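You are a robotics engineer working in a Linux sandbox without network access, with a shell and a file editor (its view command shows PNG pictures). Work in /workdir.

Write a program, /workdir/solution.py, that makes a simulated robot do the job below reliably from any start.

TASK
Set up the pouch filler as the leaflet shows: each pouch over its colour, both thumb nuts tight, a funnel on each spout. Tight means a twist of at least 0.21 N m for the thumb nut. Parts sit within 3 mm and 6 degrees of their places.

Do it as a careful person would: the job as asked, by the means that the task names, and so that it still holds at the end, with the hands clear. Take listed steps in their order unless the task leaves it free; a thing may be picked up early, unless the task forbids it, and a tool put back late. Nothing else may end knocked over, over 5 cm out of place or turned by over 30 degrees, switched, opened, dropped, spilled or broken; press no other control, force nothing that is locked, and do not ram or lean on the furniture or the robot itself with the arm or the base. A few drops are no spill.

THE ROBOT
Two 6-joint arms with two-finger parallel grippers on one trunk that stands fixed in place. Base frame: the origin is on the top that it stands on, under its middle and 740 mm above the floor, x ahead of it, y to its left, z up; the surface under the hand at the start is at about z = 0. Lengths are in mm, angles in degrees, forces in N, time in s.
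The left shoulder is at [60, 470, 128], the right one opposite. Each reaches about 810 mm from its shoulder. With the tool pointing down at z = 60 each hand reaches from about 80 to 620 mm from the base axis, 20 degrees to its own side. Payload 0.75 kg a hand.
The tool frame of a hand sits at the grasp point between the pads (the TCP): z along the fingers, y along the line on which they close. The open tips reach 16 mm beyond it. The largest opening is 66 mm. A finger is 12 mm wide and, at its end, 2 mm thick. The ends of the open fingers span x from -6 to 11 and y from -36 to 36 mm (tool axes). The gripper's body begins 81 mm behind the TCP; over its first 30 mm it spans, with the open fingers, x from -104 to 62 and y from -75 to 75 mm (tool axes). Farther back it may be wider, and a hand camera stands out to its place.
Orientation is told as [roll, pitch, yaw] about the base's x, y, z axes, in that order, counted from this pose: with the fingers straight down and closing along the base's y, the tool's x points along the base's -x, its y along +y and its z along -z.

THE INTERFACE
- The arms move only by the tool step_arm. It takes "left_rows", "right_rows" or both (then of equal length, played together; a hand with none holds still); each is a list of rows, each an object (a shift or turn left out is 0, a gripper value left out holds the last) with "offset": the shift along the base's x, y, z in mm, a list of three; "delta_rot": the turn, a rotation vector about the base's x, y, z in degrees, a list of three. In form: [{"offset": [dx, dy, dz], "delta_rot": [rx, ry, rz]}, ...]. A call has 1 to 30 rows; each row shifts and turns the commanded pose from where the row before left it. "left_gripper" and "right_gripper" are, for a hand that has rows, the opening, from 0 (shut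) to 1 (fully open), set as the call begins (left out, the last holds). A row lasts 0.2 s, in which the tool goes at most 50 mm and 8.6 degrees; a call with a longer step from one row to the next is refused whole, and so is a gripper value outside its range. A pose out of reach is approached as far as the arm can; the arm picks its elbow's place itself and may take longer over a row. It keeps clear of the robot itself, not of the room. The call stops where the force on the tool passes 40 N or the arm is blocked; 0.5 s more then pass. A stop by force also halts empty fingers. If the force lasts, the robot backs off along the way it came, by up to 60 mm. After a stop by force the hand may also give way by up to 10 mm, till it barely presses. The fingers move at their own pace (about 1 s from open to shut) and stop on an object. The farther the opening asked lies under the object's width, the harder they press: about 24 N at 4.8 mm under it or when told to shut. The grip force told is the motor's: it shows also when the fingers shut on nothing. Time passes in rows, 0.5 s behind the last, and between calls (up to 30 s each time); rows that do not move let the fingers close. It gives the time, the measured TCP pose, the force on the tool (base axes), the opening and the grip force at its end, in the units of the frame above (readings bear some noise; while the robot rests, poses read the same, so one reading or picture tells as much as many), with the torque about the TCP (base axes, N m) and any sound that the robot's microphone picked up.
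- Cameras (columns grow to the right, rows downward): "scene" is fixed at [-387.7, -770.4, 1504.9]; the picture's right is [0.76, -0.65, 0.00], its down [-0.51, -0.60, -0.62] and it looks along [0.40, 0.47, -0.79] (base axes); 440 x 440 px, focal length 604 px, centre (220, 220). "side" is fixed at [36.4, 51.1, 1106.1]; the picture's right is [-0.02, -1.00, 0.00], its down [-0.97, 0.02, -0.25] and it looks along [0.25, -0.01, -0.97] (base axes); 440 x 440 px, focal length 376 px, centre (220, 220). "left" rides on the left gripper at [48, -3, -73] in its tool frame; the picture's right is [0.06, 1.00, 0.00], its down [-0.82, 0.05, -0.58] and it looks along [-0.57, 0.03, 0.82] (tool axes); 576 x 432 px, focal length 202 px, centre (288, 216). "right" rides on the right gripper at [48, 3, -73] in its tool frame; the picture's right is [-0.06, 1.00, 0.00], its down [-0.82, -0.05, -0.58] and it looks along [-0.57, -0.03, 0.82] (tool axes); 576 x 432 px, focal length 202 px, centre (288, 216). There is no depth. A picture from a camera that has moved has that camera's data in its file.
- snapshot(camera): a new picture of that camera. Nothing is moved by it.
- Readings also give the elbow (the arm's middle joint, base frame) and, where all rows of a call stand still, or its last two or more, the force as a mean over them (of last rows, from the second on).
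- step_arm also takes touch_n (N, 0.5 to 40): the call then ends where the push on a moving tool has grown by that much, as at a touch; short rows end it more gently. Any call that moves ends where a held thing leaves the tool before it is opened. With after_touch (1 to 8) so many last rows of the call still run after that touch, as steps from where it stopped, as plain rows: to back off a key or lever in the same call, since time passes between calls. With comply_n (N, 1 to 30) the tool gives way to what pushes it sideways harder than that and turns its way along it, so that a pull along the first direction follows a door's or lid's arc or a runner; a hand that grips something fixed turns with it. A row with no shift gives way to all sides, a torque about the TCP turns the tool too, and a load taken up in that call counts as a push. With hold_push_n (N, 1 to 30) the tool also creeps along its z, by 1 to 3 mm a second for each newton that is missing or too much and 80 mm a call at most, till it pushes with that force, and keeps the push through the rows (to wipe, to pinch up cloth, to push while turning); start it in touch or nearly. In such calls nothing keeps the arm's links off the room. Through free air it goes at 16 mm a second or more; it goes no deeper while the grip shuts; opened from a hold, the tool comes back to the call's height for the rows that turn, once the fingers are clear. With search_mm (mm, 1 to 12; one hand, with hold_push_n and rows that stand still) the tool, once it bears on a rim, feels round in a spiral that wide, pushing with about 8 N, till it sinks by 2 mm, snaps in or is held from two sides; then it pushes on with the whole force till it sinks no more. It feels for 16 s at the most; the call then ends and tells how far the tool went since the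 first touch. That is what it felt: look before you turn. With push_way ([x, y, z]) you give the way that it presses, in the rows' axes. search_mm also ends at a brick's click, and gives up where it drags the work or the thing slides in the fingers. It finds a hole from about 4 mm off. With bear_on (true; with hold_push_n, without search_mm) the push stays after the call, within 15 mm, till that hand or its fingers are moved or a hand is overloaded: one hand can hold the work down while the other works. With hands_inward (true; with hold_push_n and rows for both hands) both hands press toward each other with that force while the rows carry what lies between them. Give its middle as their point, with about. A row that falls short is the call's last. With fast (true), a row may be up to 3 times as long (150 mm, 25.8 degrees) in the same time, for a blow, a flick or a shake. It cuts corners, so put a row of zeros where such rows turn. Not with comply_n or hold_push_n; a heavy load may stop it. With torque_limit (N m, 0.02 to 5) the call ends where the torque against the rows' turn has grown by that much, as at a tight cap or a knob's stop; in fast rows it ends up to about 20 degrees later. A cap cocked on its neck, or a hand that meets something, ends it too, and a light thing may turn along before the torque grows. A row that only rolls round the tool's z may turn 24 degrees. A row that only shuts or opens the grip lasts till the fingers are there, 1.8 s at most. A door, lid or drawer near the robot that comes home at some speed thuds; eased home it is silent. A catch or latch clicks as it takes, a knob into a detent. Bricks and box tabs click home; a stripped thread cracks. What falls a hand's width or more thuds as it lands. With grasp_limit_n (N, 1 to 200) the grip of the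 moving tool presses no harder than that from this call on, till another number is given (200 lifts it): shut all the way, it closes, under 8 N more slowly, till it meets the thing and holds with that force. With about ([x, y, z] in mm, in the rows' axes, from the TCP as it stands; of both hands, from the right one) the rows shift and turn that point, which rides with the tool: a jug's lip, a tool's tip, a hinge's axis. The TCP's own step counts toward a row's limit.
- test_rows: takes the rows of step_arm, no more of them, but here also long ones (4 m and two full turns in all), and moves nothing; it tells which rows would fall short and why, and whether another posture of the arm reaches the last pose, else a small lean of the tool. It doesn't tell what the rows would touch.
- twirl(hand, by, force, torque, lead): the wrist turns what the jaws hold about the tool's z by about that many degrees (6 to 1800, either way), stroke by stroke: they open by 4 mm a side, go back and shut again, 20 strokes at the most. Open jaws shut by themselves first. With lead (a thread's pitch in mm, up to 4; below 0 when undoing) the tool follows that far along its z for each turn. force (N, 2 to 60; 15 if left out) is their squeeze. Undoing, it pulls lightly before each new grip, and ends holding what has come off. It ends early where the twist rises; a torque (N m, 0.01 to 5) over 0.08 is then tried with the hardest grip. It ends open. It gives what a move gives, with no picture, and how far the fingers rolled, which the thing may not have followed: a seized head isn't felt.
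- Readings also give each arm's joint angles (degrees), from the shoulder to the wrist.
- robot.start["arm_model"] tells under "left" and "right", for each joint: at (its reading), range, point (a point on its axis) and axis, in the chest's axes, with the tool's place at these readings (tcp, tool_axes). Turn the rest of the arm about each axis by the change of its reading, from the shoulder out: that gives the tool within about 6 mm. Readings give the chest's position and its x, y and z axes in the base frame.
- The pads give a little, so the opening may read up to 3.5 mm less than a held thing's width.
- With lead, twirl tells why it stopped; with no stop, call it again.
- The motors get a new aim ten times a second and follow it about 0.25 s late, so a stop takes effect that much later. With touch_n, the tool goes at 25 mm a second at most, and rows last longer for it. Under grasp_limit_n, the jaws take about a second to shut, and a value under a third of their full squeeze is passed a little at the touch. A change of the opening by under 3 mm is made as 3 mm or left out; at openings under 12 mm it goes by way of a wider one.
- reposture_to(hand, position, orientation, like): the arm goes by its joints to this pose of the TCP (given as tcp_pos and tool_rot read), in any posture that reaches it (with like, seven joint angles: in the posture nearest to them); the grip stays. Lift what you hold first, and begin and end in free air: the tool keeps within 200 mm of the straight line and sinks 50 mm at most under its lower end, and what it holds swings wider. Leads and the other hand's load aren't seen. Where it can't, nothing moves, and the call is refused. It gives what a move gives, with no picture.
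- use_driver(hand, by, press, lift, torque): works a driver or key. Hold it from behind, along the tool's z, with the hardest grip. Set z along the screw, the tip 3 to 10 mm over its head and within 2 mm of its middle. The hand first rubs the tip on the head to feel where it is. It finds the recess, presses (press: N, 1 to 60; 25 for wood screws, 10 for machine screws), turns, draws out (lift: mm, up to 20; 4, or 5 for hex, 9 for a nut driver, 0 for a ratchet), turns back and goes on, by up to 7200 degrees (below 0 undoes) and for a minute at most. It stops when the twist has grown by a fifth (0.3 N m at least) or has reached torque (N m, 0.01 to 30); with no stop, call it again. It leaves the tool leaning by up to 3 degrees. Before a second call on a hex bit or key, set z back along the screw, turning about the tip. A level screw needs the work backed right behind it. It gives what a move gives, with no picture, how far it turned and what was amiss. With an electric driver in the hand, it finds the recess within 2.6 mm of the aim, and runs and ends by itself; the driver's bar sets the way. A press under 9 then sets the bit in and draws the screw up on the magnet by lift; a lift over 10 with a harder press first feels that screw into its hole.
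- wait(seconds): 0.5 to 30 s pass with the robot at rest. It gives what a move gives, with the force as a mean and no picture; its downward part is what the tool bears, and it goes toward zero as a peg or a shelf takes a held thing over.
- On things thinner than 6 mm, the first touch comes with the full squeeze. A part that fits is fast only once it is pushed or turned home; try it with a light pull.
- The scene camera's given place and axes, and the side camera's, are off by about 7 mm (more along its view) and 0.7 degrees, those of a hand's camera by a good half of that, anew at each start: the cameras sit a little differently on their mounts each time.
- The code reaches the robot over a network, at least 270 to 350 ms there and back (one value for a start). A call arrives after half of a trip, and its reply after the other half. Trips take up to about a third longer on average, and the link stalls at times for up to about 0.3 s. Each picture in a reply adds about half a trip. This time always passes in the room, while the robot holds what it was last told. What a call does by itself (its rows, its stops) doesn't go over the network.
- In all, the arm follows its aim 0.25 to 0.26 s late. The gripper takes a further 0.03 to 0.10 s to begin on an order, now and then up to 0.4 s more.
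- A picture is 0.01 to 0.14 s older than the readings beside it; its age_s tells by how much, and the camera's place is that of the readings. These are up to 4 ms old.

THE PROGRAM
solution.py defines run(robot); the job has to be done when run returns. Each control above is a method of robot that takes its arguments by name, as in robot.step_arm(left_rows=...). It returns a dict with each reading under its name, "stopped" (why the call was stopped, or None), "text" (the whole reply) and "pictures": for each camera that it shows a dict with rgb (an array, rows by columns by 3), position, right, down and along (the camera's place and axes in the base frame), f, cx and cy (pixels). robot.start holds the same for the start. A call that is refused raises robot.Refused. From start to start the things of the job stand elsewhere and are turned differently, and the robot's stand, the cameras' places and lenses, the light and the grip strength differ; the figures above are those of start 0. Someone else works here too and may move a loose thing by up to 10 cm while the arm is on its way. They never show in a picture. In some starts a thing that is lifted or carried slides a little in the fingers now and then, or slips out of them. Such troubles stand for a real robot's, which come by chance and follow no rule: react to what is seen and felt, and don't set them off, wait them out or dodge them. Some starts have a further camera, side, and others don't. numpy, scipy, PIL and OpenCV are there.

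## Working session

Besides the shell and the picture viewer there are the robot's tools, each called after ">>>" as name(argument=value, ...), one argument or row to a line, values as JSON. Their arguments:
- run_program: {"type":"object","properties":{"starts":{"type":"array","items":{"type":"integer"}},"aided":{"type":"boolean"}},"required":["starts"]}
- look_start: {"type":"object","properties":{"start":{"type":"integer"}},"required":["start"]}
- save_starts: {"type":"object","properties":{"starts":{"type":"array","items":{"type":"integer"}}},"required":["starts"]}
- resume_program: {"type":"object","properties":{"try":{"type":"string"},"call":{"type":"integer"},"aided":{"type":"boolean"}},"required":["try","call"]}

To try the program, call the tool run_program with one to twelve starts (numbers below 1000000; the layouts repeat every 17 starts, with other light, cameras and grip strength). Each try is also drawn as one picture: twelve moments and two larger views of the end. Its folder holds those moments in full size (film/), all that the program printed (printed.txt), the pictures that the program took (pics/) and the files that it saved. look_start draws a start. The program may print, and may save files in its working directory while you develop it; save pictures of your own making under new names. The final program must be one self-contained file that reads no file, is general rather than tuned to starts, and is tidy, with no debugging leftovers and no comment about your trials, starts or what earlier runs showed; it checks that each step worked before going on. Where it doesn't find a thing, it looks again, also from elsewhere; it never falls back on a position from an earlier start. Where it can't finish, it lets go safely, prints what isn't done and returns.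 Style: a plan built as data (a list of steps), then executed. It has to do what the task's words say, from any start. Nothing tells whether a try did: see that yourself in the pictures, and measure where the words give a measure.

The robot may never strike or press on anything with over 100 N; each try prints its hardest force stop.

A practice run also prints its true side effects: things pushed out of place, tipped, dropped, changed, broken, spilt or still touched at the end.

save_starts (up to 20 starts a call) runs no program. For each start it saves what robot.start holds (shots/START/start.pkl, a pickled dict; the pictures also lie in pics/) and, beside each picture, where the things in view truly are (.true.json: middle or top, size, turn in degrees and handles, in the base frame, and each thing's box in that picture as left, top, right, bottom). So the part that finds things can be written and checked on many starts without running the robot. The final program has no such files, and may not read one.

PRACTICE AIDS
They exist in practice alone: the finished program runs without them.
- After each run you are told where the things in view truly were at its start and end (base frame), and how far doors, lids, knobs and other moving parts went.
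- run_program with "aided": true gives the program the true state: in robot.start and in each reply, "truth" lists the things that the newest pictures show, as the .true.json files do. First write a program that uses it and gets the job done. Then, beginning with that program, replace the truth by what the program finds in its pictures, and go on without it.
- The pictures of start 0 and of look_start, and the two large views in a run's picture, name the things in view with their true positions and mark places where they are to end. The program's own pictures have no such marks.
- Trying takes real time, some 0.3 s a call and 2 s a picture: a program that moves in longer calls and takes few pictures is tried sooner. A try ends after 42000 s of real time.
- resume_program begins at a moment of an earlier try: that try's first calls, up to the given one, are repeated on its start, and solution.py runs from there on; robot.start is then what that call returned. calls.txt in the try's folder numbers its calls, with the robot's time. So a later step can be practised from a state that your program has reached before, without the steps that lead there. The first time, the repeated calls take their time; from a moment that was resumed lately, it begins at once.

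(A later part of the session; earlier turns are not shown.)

>>> run_program(
  starts=[82,83,84,91,92,93,95,96,97,98,102,103],
  aided=true,
)

```text
start 82: the program ran to its end; ended at 2064 s after 1080 calls; force stops 0; side effects: none; picture: runs/028_start82/film.png
truly, at the start (base frame, mm): filling stand middle [347.0, 10.0, 71.0], turned -90.0 degrees; pouch rack middle [159.0, 313.0, 20.0], turned 24.0 degrees; blue bridge middle [240.0, -5.0, 5.0], turned -90.0 degrees; empty kale pouch middle [326.0, -242.0, 60.0], turned -62.0 degrees; small funnel middle [576.0, 293.0, 28.0], turned 114.0 degrees; empty kale pouch middle [481.0, -207.0, 60.0], turned -59.0 degrees; small funnel middle [494.0, 117.0, 28.0], turned 143.0 degrees; empty carrot pouch middle [176.0, -258.0, 60.0], turned 31.0 degrees; small funnel middle [491.0, -51.0, 28.0], turned -56.0 degrees; empty carrot pouch middle [110.0, -123.0, 60.0], turned 120.0 degrees; small funnel middle [439.0, 456.0, 28.0], turned -17.0 degrees; thumb nut middle [470.0, 42.0, 10.0], turned -81.0 degrees; thumb nut middle [402.0, -204.0, 10.0], turned -169.0 degrees; pusher middle [398.0, -455.0, 39.0], turned -90.0 degrees; auger middle [288.0, -460.0, 49.0], turned -90.0 degrees; beaker middle [488.0, -465.0, 50.0], turned -90.0 degrees
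truly, at the end (base frame, mm): filling stand middle [346.0, 10.0, 71.0], turned -89.0 degrees; pouch rack middle [346.0, 9.0, 28.0], turned -89.0 degrees; blue bridge middle [346.0, 10.0, 124.0], turned -90.0 degrees; empty kale pouch middle [346.0, 39.0, 72.0], turned 3.0 degrees; small funnel middle [347.0, 39.0, 148.0], turned 136.0 degrees; empty kale pouch middle [347.0, 96.0, 72.0], turned 0.0 degrees; small funnel middle [347.0, -76.0, 148.0], turned -155.0 degrees; empty carrot pouch middle [347.0, -76.0, 72.0], turned 179.0 degrees; small funnel middle [346.0, 96.0, 148.0], turned -73.0 degrees; empty carrot pouch middle [347.0, -19.0, 72.0], turned -179.0 degrees; small funnel middle [346.0, -19.0, 148.0], turned -84.0 degrees; thumb nut middle [345.0, 160.0, 139.0], turned 153.0 degrees; thumb nut middle [348.0, -140.0, 139.0], turned 170.0 degrees; auger middle [288.0, -460.0, 49.0], turned -90.0 degrees; pusher middle [398.0, -455.0, 39.0], turned -90.0 degrees; beaker middle [488.0, -465.0, 50.0], turned -90.0 degrees
122: rack at +0: the rack is no longer where it was seen
238: rack at +0: the rack sits off its place
1080: VERDICT r1.0 b0.0 p0.7y2 f1.6 p2.5 f0.7 p0.7y-2 f1.6 p0.7 f0.7 n1.6 n0.6 cpu 122

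start 83: the program ran to its end; ended at 1734 s after 925 calls; force stops 0; side effects: none; picture: runs/028_start83/film.png
truly, at the start (base frame, mm): filling stand middle [364.0, -10.0, 71.0], turned -88.0 degrees; pouch rack middle [285.0, 334.0, 20.0], turned -88.0 degrees; blue bridge middle [241.0, 20.0, 5.0], turned -90.0 degrees; empty kale pouch middle [108.0, -47.0, 60.0], turned -18.0 degrees; small funnel middle [158.0, 270.0, 28.0], turned 18.0 degrees; empty kale pouch middle [467.0, -352.0, 60.0], turned -130.0 degrees; small funnel middle [393.0, 419.0, 28.0], turned -99.0 degrees; empty carrot pouch middle [220.0, -314.0, 60.0], turned -98.0 degrees; small funnel middle [395.0, 188.0, 24.0], turned 33.0 degrees; empty carrot pouch middle [319.0, -267.0, 60.0], turned -162.0 degrees; small funnel middle [596.0, 280.0, 28.0], turned 128.0 degrees; thumb nut middle [490.0, -193.0, 10.0], turned 71.0 degrees; thumb nut middle [483.0, -83.0, 10.0], turned -51.0 degrees; funnel holder middle [448.0, 295.0, 7.0], turned -90.0 degrees; auger middle [288.0, -460.0, 49.0], turned -90.0 degrees; pusher middle [398.0, -455.0, 39.0], turned -90.0 degrees
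truly, at the end (base frame, mm): filling stand middle [364.0, -10.0, 71.0], turned -88.0 degrees; pouch rack middle [364.0, -10.0, 28.0], turned -88.0 degrees; blue bridge middle [365.0, -10.0, 124.0], turned -88.0 degrees; empty kale pouch middle [363.0, 18.0, 72.0], turned 1.0 degrees; small funnel middle [368.0, -96.0, 148.0], turned 107.0 degrees; empty kale pouch middle [360.0, 75.0, 72.0], turned 4.0 degrees; small funnel middle [366.0, -39.0, 148.0], turned 133.0 degrees; empty carrot pouch middle [368.0, -96.0, 72.0], turned -176.0 degrees; small funnel middle [361.0, 75.0, 148.0], turned 74.0 degrees; empty carrot pouch middle [366.0, -39.0, 72.0], turned -178.0 degrees; small funnel middle [364.0, 17.0, 148.0], turned 129.0 degrees; thumb nut middle [358.0, 139.0, 139.0], turned 23.0 degrees; thumb nut middle [371.0, -160.0, 139.0], turned -24.0 degrees; auger middle [288.0, -460.0, 49.0], turned -90.0 degrees; pusher middle [398.0, -455.0, 39.0], turned -90.0 degrees; beaker middle [488.0, -465.0, 50.0], turned -90.0 degrees
925: VERDICT r0.0 b1.0 p0.5 f1.2 p1.1y2 f1.1 p1.2y2 f0.4 p1.1 f1.8 n1.2 n1.8 cpu 105

start 84: the program ran to its end; ended at 1903 s after 991 calls; force stops 1, the hardest at 44 N; side effects: none; picture: runs/028_start84/film.png
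truly, at the start (base frame, mm): filling stand middle [348.0, 9.0, 71.0], turned -88.0 degrees; pouch rack middle [105.0, 263.0, 20.0], turned -11.0 degrees; blue bridge middle [219.0, 4.0, 5.0], turned -84.0 degrees; empty kale pouch middle [63.0, -149.0, 60.0], turned -17.0 degrees; small funnel middle [282.0, 407.0, 28.0], turned 91.0 degrees; empty kale pouch middle [487.0, -304.0, 60.0], turned -118.0 degrees; small funnel middle [473.0, 482.0, 28.0], turned -130.0 degrees; empty carrot pouch middle [232.0, -287.0, 60.0], turned 31.0 degrees; small funnel middle [406.0, 253.0, 33.0], turned -90.0 degrees; empty carrot pouch middle [393.0, -279.0, 60.0], turned -84.0 degrees; small funnel middle [574.0, 334.0, 28.0], turned 40.0 degrees; thumb nut middle [348.0, 216.0, 10.0], turned 3.0 degrees; thumb nut middle [488.0, -57.0, 10.0], turned 101.0 degrees; funnel holder middle [448.0, 295.0, 7.0], turned -90.0 degrees; leaflet middle [638.0, 24.0, 133.0], turned -88.0 degrees; pusher middle [398.0, -455.0, 39.0], turned -90.0 degrees
truly, at the end (base frame, mm): filling stand middle [347.0, 9.0, 71.0], turned -88.0 degrees; pouch rack middle [348.0, 9.0, 28.0], turned -88.0 degrees; blue bridge middle [349.0, 9.0, 124.0], turned -88.0 degrees; empty kale pouch middle [346.0, 93.0, 72.0], turned 3.0 degrees; small funnel middle [352.0, -77.0, 148.0], turned -42.0 degrees; empty kale pouch middle [349.0, 38.0, 72.0], turned 3.0 degrees; small funnel middle [348.0, 37.0, 148.0], turned -14.0 degrees; empty carrot pouch middle [350.0, -20.0, 72.0], turned 2.0 degrees; small funnel middle [347.0, 94.0, 148.0], turned -113.0 degrees; empty carrot pouch middle [351.0, -76.0, 72.0], turned 3.0 degrees; small funnel middle [350.0, -20.0, 148.0], turned -7.0 degrees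; thumb nut middle [352.0, -141.0, 139.0], turned -59.0 degrees; thumb nut middle [344.0, 159.0, 139.0], turned -147.0 degrees; auger middle [288.0, -460.0, 49.0], turned -90.0 degrees; pusher middle [398.0, -455.0, 39.0], turned -90.0 degrees; beaker middle [488.0, -465.0, 50.0], turned -90.0 degrees
129: rack at +0: stopped in row 7 (left hand): the force on the tool passed its limit at 44 N (the readings are from after the stop)
991: VERDICT r1.0 b2.0 p2.5 f2.1 p3.0 f2.1 p2.1 f3.0 p1.1 f2.1 n0.3 n2.2 cpu 111

start 91: the program ran to its end; ended at 1724 s after 874 calls; force stops 0; side effects: none; picture: runs/028_start91/film.png
truly, at the start (base frame, mm): filling stand middle [359.0, 12.0, 71.0], turned -93.0 degrees; pouch rack middle [309.0, 373.0, 20.0], turned -90.0 degrees; blue bridge middle [235.0, 46.0, 5.0], turned -92.0 degrees; empty kale pouch middle [188.0, -231.0, 60.0], turned 58.0 degrees; small funnel middle [80.0, 214.0, 28.0], turned 125.0 degrees; empty kale pouch middle [460.0, -364.0, 60.0], turned 61.0 degrees; small funnel middle [418.0, 489.0, 28.0], turned -136.0 degrees; empty carrot pouch middle [422.0, -251.0, 60.0], turned 89.0 degrees; small funnel middle [531.0, 444.0, 28.0], turned -174.0 degrees; empty carrot pouch middle [313.0, -229.0, 60.0], turned -140.0 degrees; small funnel middle [602.0, 255.0, 28.0], turned -41.0 degrees; thumb nut middle [468.0, 169.0, 10.0], turned -174.0 degrees; thumb nut middle [471.0, -158.0, 10.0], turned -177.0 degrees; funnel holder middle [448.0, 295.0, 7.0], turned -90.0 degrees; auger middle [288.0, -460.0, 49.0], turned -90.0 degrees; pusher middle [398.0, -455.0, 39.0], turned -90.0 degrees
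truly, at the end (base frame, mm): filling stand middle [359.0, 12.0, 71.0], turned -93.0 degrees; pouch rack middle [359.0, 12.0, 28.0], turned 87.0 degrees; blue bridge middle [359.0, 11.0, 124.0], turned -93.0 degrees; empty kale pouch middle [363.0, 97.0, 72.0], turned 179.0 degrees; small funnel middle [355.0, -75.0, 148.0], turned -95.0 degrees; empty kale pouch middle [361.0, 40.0, 72.0], turned -176.0 degrees; small funnel middle [357.0, -18.0, 148.0], turned -2.0 degrees; empty carrot pouch middle [355.0, -74.0, 72.0], turned -3.0 degrees; small funnel middle [360.0, 39.0, 148.0], turned 43.0 degrees; empty carrot pouch middle [358.0, -17.0, 72.0], turned 178.0 degrees; small funnel middle [363.0, 96.0, 148.0], turned -57.0 degrees; thumb nut middle [367.0, 161.0, 139.0], turned 17.0 degrees; thumb nut middle [352.0, -138.0, 139.0], turned -60.0 degrees; auger middle [288.0, -460.0, 49.0], turned -90.0 degrees; pusher middle [398.0, -455.0, 39.0], turned -90.0 degrees; beaker middle [488.0, -465.0, 50.0], turned -90.0 degrees
650: funnel at +28: the funnel is no longer where it was seen
874: VERDICT r0.0 b1.0 p0.6y2 f1.7 p0.7y7 f1.6 p0.8 f1.5 p0.7 f1.5 n0.8 n0.9 cpu 101

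start 92: the program ran to its end; ended at 1991 s after 1026 calls; force stops 0; side effects: none; picture: runs/028_start92/film.png
truly, at the start (base frame, mm): filling stand middle [357.0, -5.0, 71.0], turned -90.0 degrees; pouch rack middle [300.0, 328.0, 20.0], turned -95.0 degrees; blue bridge middle [200.0, 23.0, 5.0], turned -109.0 degrees; empty kale pouch middle [465.0, -243.0, 60.0], turned -59.0 degrees; small funnel middle [472.0, 161.0, 28.0], turned 12.0 degrees; empty kale pouch middle [311.0, -312.0, 60.0], turned -7.0 degrees; small funnel middle [581.0, 379.0, 28.0], turned -72.0 degrees; empty carrot pouch middle [334.0, -381.0, 60.0], turned 173.0 degrees; small funnel middle [107.0, 245.0, 28.0], turned 56.0 degrees; empty carrot pouch middle [139.0, -246.0, 60.0], turned 97.0 degrees; small funnel middle [453.0, 437.0, 28.0], turned -85.0 degrees; thumb nut middle [474.0, 73.0, 10.0], turned 165.0 degrees; thumb nut middle [432.0, -337.0, 10.0], turned -40.0 degrees; pusher middle [398.0, -455.0, 39.0], turned -90.0 degrees; auger middle [288.0, -460.0, 49.0], turned -90.0 degrees; beaker middle [488.0, -465.0, 50.0], turned -90.0 degrees
truly, at the end (base frame, mm): filling stand middle [357.0, -5.0, 71.0], turned -90.0 degrees; pouch rack middle [357.0, -5.0, 28.0], turned 90.0 degrees; blue bridge middle [357.0, -6.0, 124.0], turned -90.0 degrees; empty kale pouch middle [358.0, 80.0, 72.0], turned -179.0 degrees; small funnel middle [358.0, 79.0, 148.0], turned 160.0 degrees; empty kale pouch middle [356.0, 23.0, 72.0], turned -178.0 degrees; small funnel middle [357.0, 23.0, 148.0], turned 150.0 degrees; empty carrot pouch middle [357.0, -92.0, 72.0], turned -1.0 degrees; small funnel middle [357.0, -92.0, 148.0], turned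 164.0 degrees; empty carrot pouch middle [357.0, -33.0, 72.0], turned -180.0 degrees; small funnel middle [357.0, -34.0, 148.0], turned -122.0 degrees; thumb nut middle [358.0, 145.0, 139.0], turned 144.0 degrees; thumb nut middle [358.0, -155.0, 139.0], turned -58.0 degrees; auger middle [288.0, -460.0, 49.0], turned -90.0 degrees; pusher middle [398.0, -455.0, 39.0], turned -90.0 degrees; beaker middle [488.0, -465.0, 50.0], turned -90.0 degrees
128: rack at +0: the rack sits off its place
445: carrot at -86: stopped in row 3 (right hand): the held thing left the tool
1026: VERDICT r0.0 b1.0 p1.1 f1.8 p1.1y2 f0.5 p1.5 f1.5 p0.5 f0.5 n1.0 n1.0 cpu 152

start 93: the program ran to its end; ended at 1550 s after 805 calls; force stops 0; side effects: none; picture: runs/028_start93/film.png
truly, at the start (base frame, mm): filling stand middle [302.0, 16.0, 71.0], turned -89.0 degrees; pouch rack middle [236.0, 445.0, 20.0], turned -85.0 degrees; blue bridge middle [190.0, -5.0, 5.0], turned -90.0 degrees; empty kale pouch middle [305.0, -257.0, 60.0], turned -172.0 degrees; small funnel middle [544.0, 256.0, 28.0], turned 94.0 degrees; empty kale pouch middle [383.0, -363.0, 60.0], turned 92.0 degrees; small funnel middle [545.0, 340.0, 28.0], turned -95.0 degrees; empty carrot pouch middle [276.0, -349.0, 60.0], turned 12.0 degrees; small funnel middle [310.0, 262.0, 28.0], turned -89.0 degrees; empty carrot pouch middle [424.0, -197.0, 60.0], turned 124.0 degrees; small funnel middle [392.0, 497.0, 28.0], turned -42.0 degrees; thumb nut middle [119.0, -71.0, 10.0], turned 145.0 degrees; thumb nut middle [421.0, 151.0, 10.0], turned 46.0 degrees; funnel holder middle [398.0, 295.0, 7.0], turned -90.0 degrees; leaflet middle [585.0, -14.0, 133.0], turned -88.0 degrees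; pusher middle [348.0, -455.0, 39.0], turned -90.0 degrees
truly, at the end (base frame, mm): filling stand middle [301.0, 16.0, 71.0], turned -90.0 degrees; pouch rack middle [301.0, 16.0, 28.0], turned -90.0 degrees; blue bridge middle [303.0, 16.0, 124.0], turned -90.0 degrees; empty kale pouch middle [301.0, 101.0, 72.0], turned -178.0 degrees; small funnel middle [302.0, 101.0, 148.0], turned 106.0 degrees; empty kale pouch middle [302.0, 44.0, 72.0], turned 180.0 degrees; small funnel middle [302.0, -13.0, 148.0], turned 78.0 degrees; empty carrot pouch middle [303.0, -70.0, 72.0], turned 179.0 degrees; small funnel middle [303.0, 45.0, 148.0], turned -135.0 degrees; empty carrot pouch middle [303.0, -13.0, 72.0], turned 179.0 degrees; small funnel middle [303.0, -69.0, 148.0], turned 86.0 degrees; thumb nut middle [302.0, -134.0, 139.0], turned -113.0 degrees; thumb nut middle [302.0, 166.0, 139.0], turned 78.0 degrees; pusher middle [348.0, -455.0, 39.0], turned -90.0 degrees; auger middle [238.0, -460.0, 49.0], turned -90.0 degrees; beaker middle [438.0, -465.0, 50.0], turned -90.0 degrees
805: VERDICT r0.0 b2.0 p0.5y2 f1.1 p1.1 f1.1 p2.1 f2.1 p2.1 f2.1 n1.0 n1.0 cpu 103

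start 95: the program ran to its end; ended at 1582 s after 861 calls; force stops 0; side effects: none; picture: runs/028_start95/film.png
truly, at the start (base frame, mm): filling stand middle [345.0, 6.0, 71.0], turned -90.0 degrees; pouch rack middle [192.0, 301.0, 20.0], turned -6.0 degrees; blue bridge middle [240.0, -5.0, 5.0], turned -90.0 degrees; empty kale pouch middle [136.0, 5.0, 60.0], turned 172.0 degrees; small funnel middle [100.0, 78.0, 28.0], turned 14.0 degrees; empty kale pouch middle [404.0, -359.0, 60.0], turned -29.0 degrees; small funnel middle [558.0, 347.0, 28.0], turned -160.0 degrees; empty carrot pouch middle [213.0, -360.0, 60.0], turned -122.0 degrees; small funnel middle [381.0, 262.0, 33.0], turned -90.0 degrees; empty carrot pouch middle [264.0, -248.0, 60.0], turned -134.0 degrees; small funnel middle [333.0, 454.0, 28.0], turned -44.0 degrees; thumb nut middle [463.0, -164.0, 10.0], turned -43.0 degrees; thumb nut middle [465.0, -74.0, 10.0], turned -97.0 degrees; pusher middle [398.0, -455.0, 39.0], turned -90.0 degrees; beaker middle [488.0, -465.0, 50.0], turned -90.0 degrees; strainer middle [423.0, -575.0, 43.0], turned -90.0 degrees
truly, at the end (base frame, mm): filling stand middle [345.0, 6.0, 71.0], turned -90.0 degrees; pouch rack middle [345.0, 6.0, 28.0], turned -90.0 degrees; blue bridge middle [346.0, 7.0, 124.0], turned -90.0 degrees; empty kale pouch middle [345.0, 92.0, 72.0], turned 0.0 degrees; small funnel middle [345.0, -78.0, 148.0], turned -54.0 degrees; empty kale pouch middle [345.0, 35.0, 72.0], turned 180.0 degrees; small funnel middle [345.0, -21.0, 148.0], turned 56.0 degrees; empty carrot pouch middle [346.0, -79.0, 72.0], turned 178.0 degrees; small funnel middle [346.0, 92.0, 148.0], turned -132.0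 degrees; empty carrot pouch middle [345.0, -22.0, 72.0], turned 180.0 degrees; small funnel middle [345.0, 35.0, 148.0], turned -133.0 degrees; thumb nut middle [346.0, 156.0, 139.0], turned 17.0 degrees; thumb nut middle [345.0, -144.0, 139.0], turned -57.0 degrees; auger middle [288.0, -460.0, 49.0], turned -90.0 degrees; pusher middle [398.0, -455.0, 39.0], turned -90.0 degrees; beaker middle [488.0, -465.0, 50.0], turned -90.0 degrees
861: VERDICT r0.0 b1.4 p0.5 f1.5 p0.5 f1.5 p1.1y-2 f1.1 p0.5 f0.5 n1.0 n0.0 cpu 87

start 96: the program ran to its end; ended at 2124 s after 1133 calls; force stops 0; side effects: none; picture: runs/028_start96/film.png
truly, at the start (base frame, mm): filling stand middle [378.0, -10.0, 71.0], turned -86.0 degrees; pouch rack middle [203.0, 280.0, 20.0], turned -13.0 degrees; blue bridge middle [240.0, -12.0, 5.0], turned -91.0 degrees; empty kale pouch middle [128.0, -131.0, 60.0], turned 117.0 degrees; small funnel middle [326.0, 458.0, 28.0], turned 52.0 degrees; empty kale pouch middle [334.0, -261.0, 60.0], turned 8.0 degrees; small funnel middle [630.0, 289.0, 28.0], turned 50.0 degrees; empty carrot pouch middle [114.0, -345.0, 60.0], turned -179.0 degrees; small funnel middle [406.0, 253.0, 33.0], turned -90.0 degrees; empty carrot pouch middle [444.0, -294.0, 60.0], turned -156.0 degrees; small funnel middle [418.0, 430.0, 28.0], turned -121.0 degrees; thumb nut middle [495.0, 143.0, 10.0], turned -144.0 degrees; thumb nut middle [137.0, 74.0, 10.0], turned -57.0 degrees; funnel holder middle [448.0, 295.0, 7.0], turned -90.0 degrees; leaflet middle [646.0, -10.0, 133.0], turned -90.0 degrees; pusher middle [398.0, -455.0, 39.0], turned -90.0 degrees
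truly, at the end (base frame, mm): filling stand middle [378.0, -11.0, 71.0], turned -86.0 degrees; pouch rack middle [378.0, -10.0, 28.0], turned -86.0 degrees; blue bridge middle [378.0, -12.0, 124.0], turned -86.0 degrees; empty kale pouch middle [373.0, 75.0, 72.0], turned 4.0 degrees; small funnel middle [373.0, 74.0, 148.0], turned -165.0 degrees; empty kale pouch middle [376.0, 18.0, 72.0], turned -173.0 degrees; small funnel middle [384.0, -97.0, 148.0], turned 73.0 degrees; empty carrot pouch middle [384.0, -96.0, 72.0], turned 3.0 degrees; small funnel middle [380.0, -39.0, 148.0], turned 4.0 degrees; empty carrot pouch middle [380.0, -39.0, 72.0], turned -178.0 degrees; small funnel middle [376.0, 16.0, 148.0], turned 159.0 degrees; thumb nut middle [369.0, 139.0, 139.0], turned 170.0 degrees; thumb nut middle [388.0, -160.0, 139.0], turned 171.0 degrees; auger middle [288.0, -460.0, 49.0], turned -90.0 degrees; pusher middle [398.0, -455.0, 39.0], turned -90.0 degrees; beaker middle [488.0, -465.0, 50.0], turned -90.0 degrees
95: rack at +0: the rack is no longer where it was seen
189: rack at +0: stopped in row 5 (left hand): the held thing left the tool
1133: VERDICT r1.0 b1.0 p1.2 f1.0 p0.6y3 f0.7 p0.3 f0.4 p0.4y-2 f1.4 n1.5 n0.8 cpu 114

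start 97: the program ran to its end; ended at 1559 s after 812 calls; force stops 0; side effects: none; picture: runs/028_start97/film.png
truly, at the start (base frame, mm): filling stand middle [357.0, -5.0, 71.0], turned -90.0 degrees; pouch rack middle [184.0, 280.0, 20.0], turned -10.0 degrees; blue bridge middle [192.0, -18.0, 5.0], turned -85.0 degrees; empty kale pouch middle [262.0, -359.0, 60.0], turned 47.0 degrees; small funnel middle [481.0, 397.0, 28.0], turned 35.0 degrees; empty kale pouch middle [403.0, -329.0, 60.0], turned 7.0 degrees; small funnel middle [647.0, 284.0, 28.0], turned 158.0 degrees; empty carrot pouch middle [257.0, -261.0, 60.0], turned 12.0 degrees; small funnel middle [397.0, 244.0, 33.0], turned -92.0 degrees; empty carrot pouch middle [453.0, -237.0, 60.0], turned -140.0 degrees; small funnel middle [562.0, 289.0, 28.0], turned -24.0 degrees; thumb nut middle [480.0, 145.0, 10.0], turned -162.0 degrees; thumb nut middle [481.0, 6.0, 10.0], turned 54.0 degrees; funnel holder middle [440.0, 285.0, 7.0], turned -92.0 degrees; auger middle [288.0, -460.0, 49.0], turned -90.0 degrees; pusher middle [398.0, -455.0, 39.0], turned -90.0 degrees
truly, at the end (base frame, mm): filling stand middle [357.0, -5.0, 71.0], turned -90.0 degrees; pouch rack middle [357.0, -5.0, 28.0], turned -90.0 degrees; blue bridge middle [357.0, -4.0, 124.0], turned -90.0 degrees; empty kale pouch middle [357.0, 23.0, 72.0], turned -179.0 degrees; small funnel middle [358.0, -90.0, 148.0], turned 73.0 degrees; empty kale pouch middle [356.0, 80.0, 72.0], turned -178.0 degrees; small funnel middle [357.0, 81.0, 148.0], turned 105.0 degrees; empty carrot pouch middle [357.0, -33.0, 72.0], turned -1.0 degrees; small funnel middle [357.0, 24.0, 148.0], turned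 -134.0 degrees; empty carrot pouch middle [358.0, -91.0, 72.0], turned 178.0 degrees; small funnel middle [357.0, -32.0, 148.0], turned -129.0 degrees; thumb nut middle [358.0, 145.0, 139.0], turned -112.0 degrees; thumb nut middle [358.0, -155.0, 139.0], turned -13.0 degrees; auger middle [288.0, -460.0, 49.0], turned -90.0 degrees; pusher middle [398.0, -455.0, 39.0], turned -90.0 degrees; beaker middle [488.0, -465.0, 50.0], turned -90.0 degrees
812: VERDICT r0.0 b1.0 p0.5 f1.1 p1.1y2 f0.5 p0.5 f0.5 p1.1y-2 f1.5 n1.0 n1.0 cpu 88

start 98: the program ran to its end; ended at 1678 s after 857 calls; force stops 0; side effects: none; picture: runs/028_start98/film.png
truly, at the start (base frame, mm): filling stand middle [351.0, -16.0, 71.0], turned -92.0 degrees; pouch rack middle [193.0, 275.0, 20.0], turned 175.0 degrees; blue bridge middle [227.0, 26.0, 5.0], turned -94.0 degrees; empty kale pouch middle [476.0, -137.0, 60.0], turned 124.0 degrees; small funnel middle [410.0, 368.0, 33.0], turned -84.0 degrees; empty kale pouch middle [439.0, -308.0, 60.0], turned -7.0 degrees; small funnel middle [564.0, 441.0, 20.0], turned 132.0 degrees; empty carrot pouch middle [167.0, -246.0, 60.0], turned 40.0 degrees; small funnel middle [305.0, 393.0, 28.0], turned 19.0 degrees; empty carrot pouch middle [364.0, -228.0, 60.0], turned 2.0 degrees; small funnel middle [597.0, 265.0, 28.0], turned -77.0 degrees; thumb nut middle [502.0, 16.0, 10.0], turned -90.0 degrees; thumb nut middle [482.0, 82.0, 10.0], turned 74.0 degrees; funnel holder middle [457.0, 331.0, 7.0], turned -84.0 degrees; leaflet middle [635.0, -19.0, 133.0], turned -89.0 degrees; auger middle [288.0, -460.0, 49.0], turned -90.0 degrees
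truly, at the end (base frame, mm): filling stand middle [351.0, -16.0, 71.0], turned -92.0 degrees; pouch rack middle [351.0, -16.0, 28.0], turned 88.0 degrees; blue bridge middle [351.0, -16.0, 124.0], turned -92.0 degrees; empty kale pouch middle [352.0, 13.0, 72.0], turned 179.0 degrees; small funnel middle [349.0, -45.0, 148.0], turned -174.0 degrees; empty kale pouch middle [355.0, 69.0, 72.0], turned -1.0 degrees; small funnel middle [354.0, 69.0, 148.0], turned 19.0 degrees; empty carrot pouch middle [348.0, -45.0, 72.0], turned 179.0 degrees; small funnel middle [347.0, -102.0, 148.0], turned 43.0 degrees; empty carrot pouch middle [348.0, -101.0, 72.0], turned -2.0 degrees; small funnel middle [351.0, 12.0, 148.0], turned -91.0 degrees; thumb nut middle [346.0, -166.0, 139.0], turned -59.0 degrees; thumb nut middle [357.0, 133.0, 139.0], turned -28.0 degrees; auger middle [288.0, -460.0, 49.0], turned -90.0 degrees; pusher middle [398.0, -455.0, 39.0], turned -90.0 degrees; beaker middle [488.0, -465.0, 50.0], turned -90.0 degrees
857: VERDICT r0.0 b0.0 p0.5 f1.1 p1.1 f0.4 p2.1 f1.2 p0.4 f1.1 n0.3 n1.2 cpu 109

start 102: the program ran to its end; ended at 1564 s after 819 calls; force stops 0; side effects: none; picture: runs/028_start102/film.png
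truly, at the start (base frame, mm): filling stand middle [368.0, 49.0, 71.0], turned -89.0 degrees; pouch rack middle [294.0, 376.0, 20.0], turned -96.0 degrees; blue bridge middle [245.0, 27.0, 5.0], turned -89.0 degrees; empty kale pouch middle [123.0, 65.0, 60.0], turned 16.0 degrees; small funnel middle [459.0, 458.0, 28.0], turned 87.0 degrees; empty kale pouch middle [454.0, -312.0, 60.0], turned -89.0 degrees; small funnel middle [671.0, 290.0, 28.0], turned -48.0 degrees; empty carrot pouch middle [150.0, -305.0, 60.0], turned 144.0 degrees; small funnel middle [146.0, 266.0, 28.0], turned -176.0 degrees; empty carrot pouch middle [335.0, -224.0, 60.0], turned -176.0 degrees; small funnel middle [618.0, 440.0, 28.0], turned -162.0 degrees; thumb nut middle [171.0, 170.0, 10.0], turned -46.0 degrees; thumb nut middle [477.0, 207.0, 10.0], turned 76.0 degrees; funnel holder middle [448.0, 345.0, 7.0], turned -90.0 degrees; leaflet middle [611.0, 10.0, 133.0], turned -90.0 degrees; pusher middle [398.0, -405.0, 39.0], turned -90.0 degrees
truly, at the end (base frame, mm): filling stand middle [368.0, 49.0, 71.0], turned -89.0 degrees; pouch rack middle [368.0, 49.0, 28.0], turned -89.0 degrees; blue bridge middle [368.0, 49.0, 124.0], turned 91.0 degrees; empty kale pouch middle [366.0, 135.0, 72.0], turned 0.0 degrees; small funnel middle [369.0, 21.0, 148.0], turned 79.0 degrees; empty kale pouch middle [367.0, 78.0, 72.0], turned 1.0 degrees; small funnel middle [366.0, 134.0, 148.0], turned -74.0 degrees; empty carrot pouch middle [370.0, -36.0, 72.0], turned -177.0 degrees; small funnel middle [370.0, -37.0, 148.0], turned -123.0 degrees; empty carrot pouch middle [369.0, 20.0, 72.0], turned -179.0 degrees; small funnel middle [367.0, 77.0, 148.0], turned 30.0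 degrees; thumb nut middle [365.0, 199.0, 139.0], turned 66.0 degrees; thumb nut middle [372.0, -101.0, 139.0], turned -112.0 degrees; auger middle [288.0, -410.0, 49.0], turned -90.0 degrees; pusher middle [398.0, -405.0, 39.0], turned -90.0 degrees; wiper cage middle [283.0, -525.0, 36.0], turned -90.0 degrees
819: VERDICT r0.0 b0.0 p0.7 f0.7 p0.7 f0.7 p0.7y2 f0.7 p0.7 f0.7 n0.4 n1.4 cpu 116

start 103: the program ran to its end; ended at 1921 s after 989 calls; force stops 0; side effects: none; picture: runs/028_start103/film.png
truly, at the start (base frame, mm): filling stand middle [357.0, -5.0, 71.0], turned -90.0 degrees; pouch rack middle [297.0, 315.0, 20.0], turned -92.0 degrees; blue bridge middle [206.0, -5.0, 5.0], turned -79.0 degrees; empty kale pouch middle [259.0, -309.0, 60.0], turned -158.0 degrees; small funnel middle [445.0, 446.0, 28.0], turned 30.0 degrees; empty kale pouch middle [470.0, -381.0, 60.0], turned 15.0 degrees; small funnel middle [482.0, 288.0, 33.0], turned -93.0 degrees; empty carrot pouch middle [365.0, -354.0, 60.0], turned 109.0 degrees; small funnel middle [167.0, 259.0, 28.0], turned -150.0 degrees; empty carrot pouch middle [469.0, -183.0, 60.0], turned 93.0 degrees; small funnel middle [607.0, 242.0, 28.0], turned 135.0 degrees; thumb nut middle [467.0, -68.0, 10.0], turned 38.0 degrees; thumb nut middle [482.0, 69.0, 10.0], turned -58.0 degrees; funnel holder middle [438.0, 248.0, 7.0], turned -93.0 degrees; pusher middle [398.0, -455.0, 39.0], turned -90.0 degrees; auger middle [288.0, -460.0, 49.0], turned -90.0 degrees
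truly, at the end (base frame, mm): filling stand middle [357.0, -5.0, 71.0], turned -90.0 degrees; pouch rack middle [357.0, -4.0, 28.0], turned 90.0 degrees; blue bridge middle [358.0, -4.0, 124.0], turned 90.0 degrees; empty kale pouch middle [357.0, 81.0, 72.0], turned -180.0 degrees; small funnel middle [358.0, -90.0, 148.0], turned -68.0 degrees; empty kale pouch middle [358.0, 23.0, 72.0], turned 180.0 degrees; small funnel middle [358.0, -33.0, 148.0], turned 104.0 degrees; empty carrot pouch middle [358.0, -89.0, 72.0], turned -178.0 degrees; small funnel middle [358.0, 24.0, 148.0], turned -51.0 degrees; empty carrot pouch middle [358.0, -32.0, 72.0], turned -180.0 degrees; small funnel middle [358.0, 81.0, 148.0], turned 124.0 degrees; thumb nut middle [358.0, -155.0, 139.0], turned 63.0 degrees; thumb nut middle [358.0, 145.0, 139.0], turned 63.0 degrees; auger middle [288.0, -460.0, 49.0], turned -90.0 degrees; pusher middle [398.0, -455.0, 39.0], turned -90.0 degrees; beaker middle [488.0, -465.0, 50.0], turned -90.0 degrees
422: bridge at +0: the bridge is no longer where it was seen
989: VERDICT r1.0 b1.4 p0.5 f1.1 p1.1 f1.1 p1.8y2 f1.1 p1.8 f1.1 n1.0 n1.0 cpu 169
```

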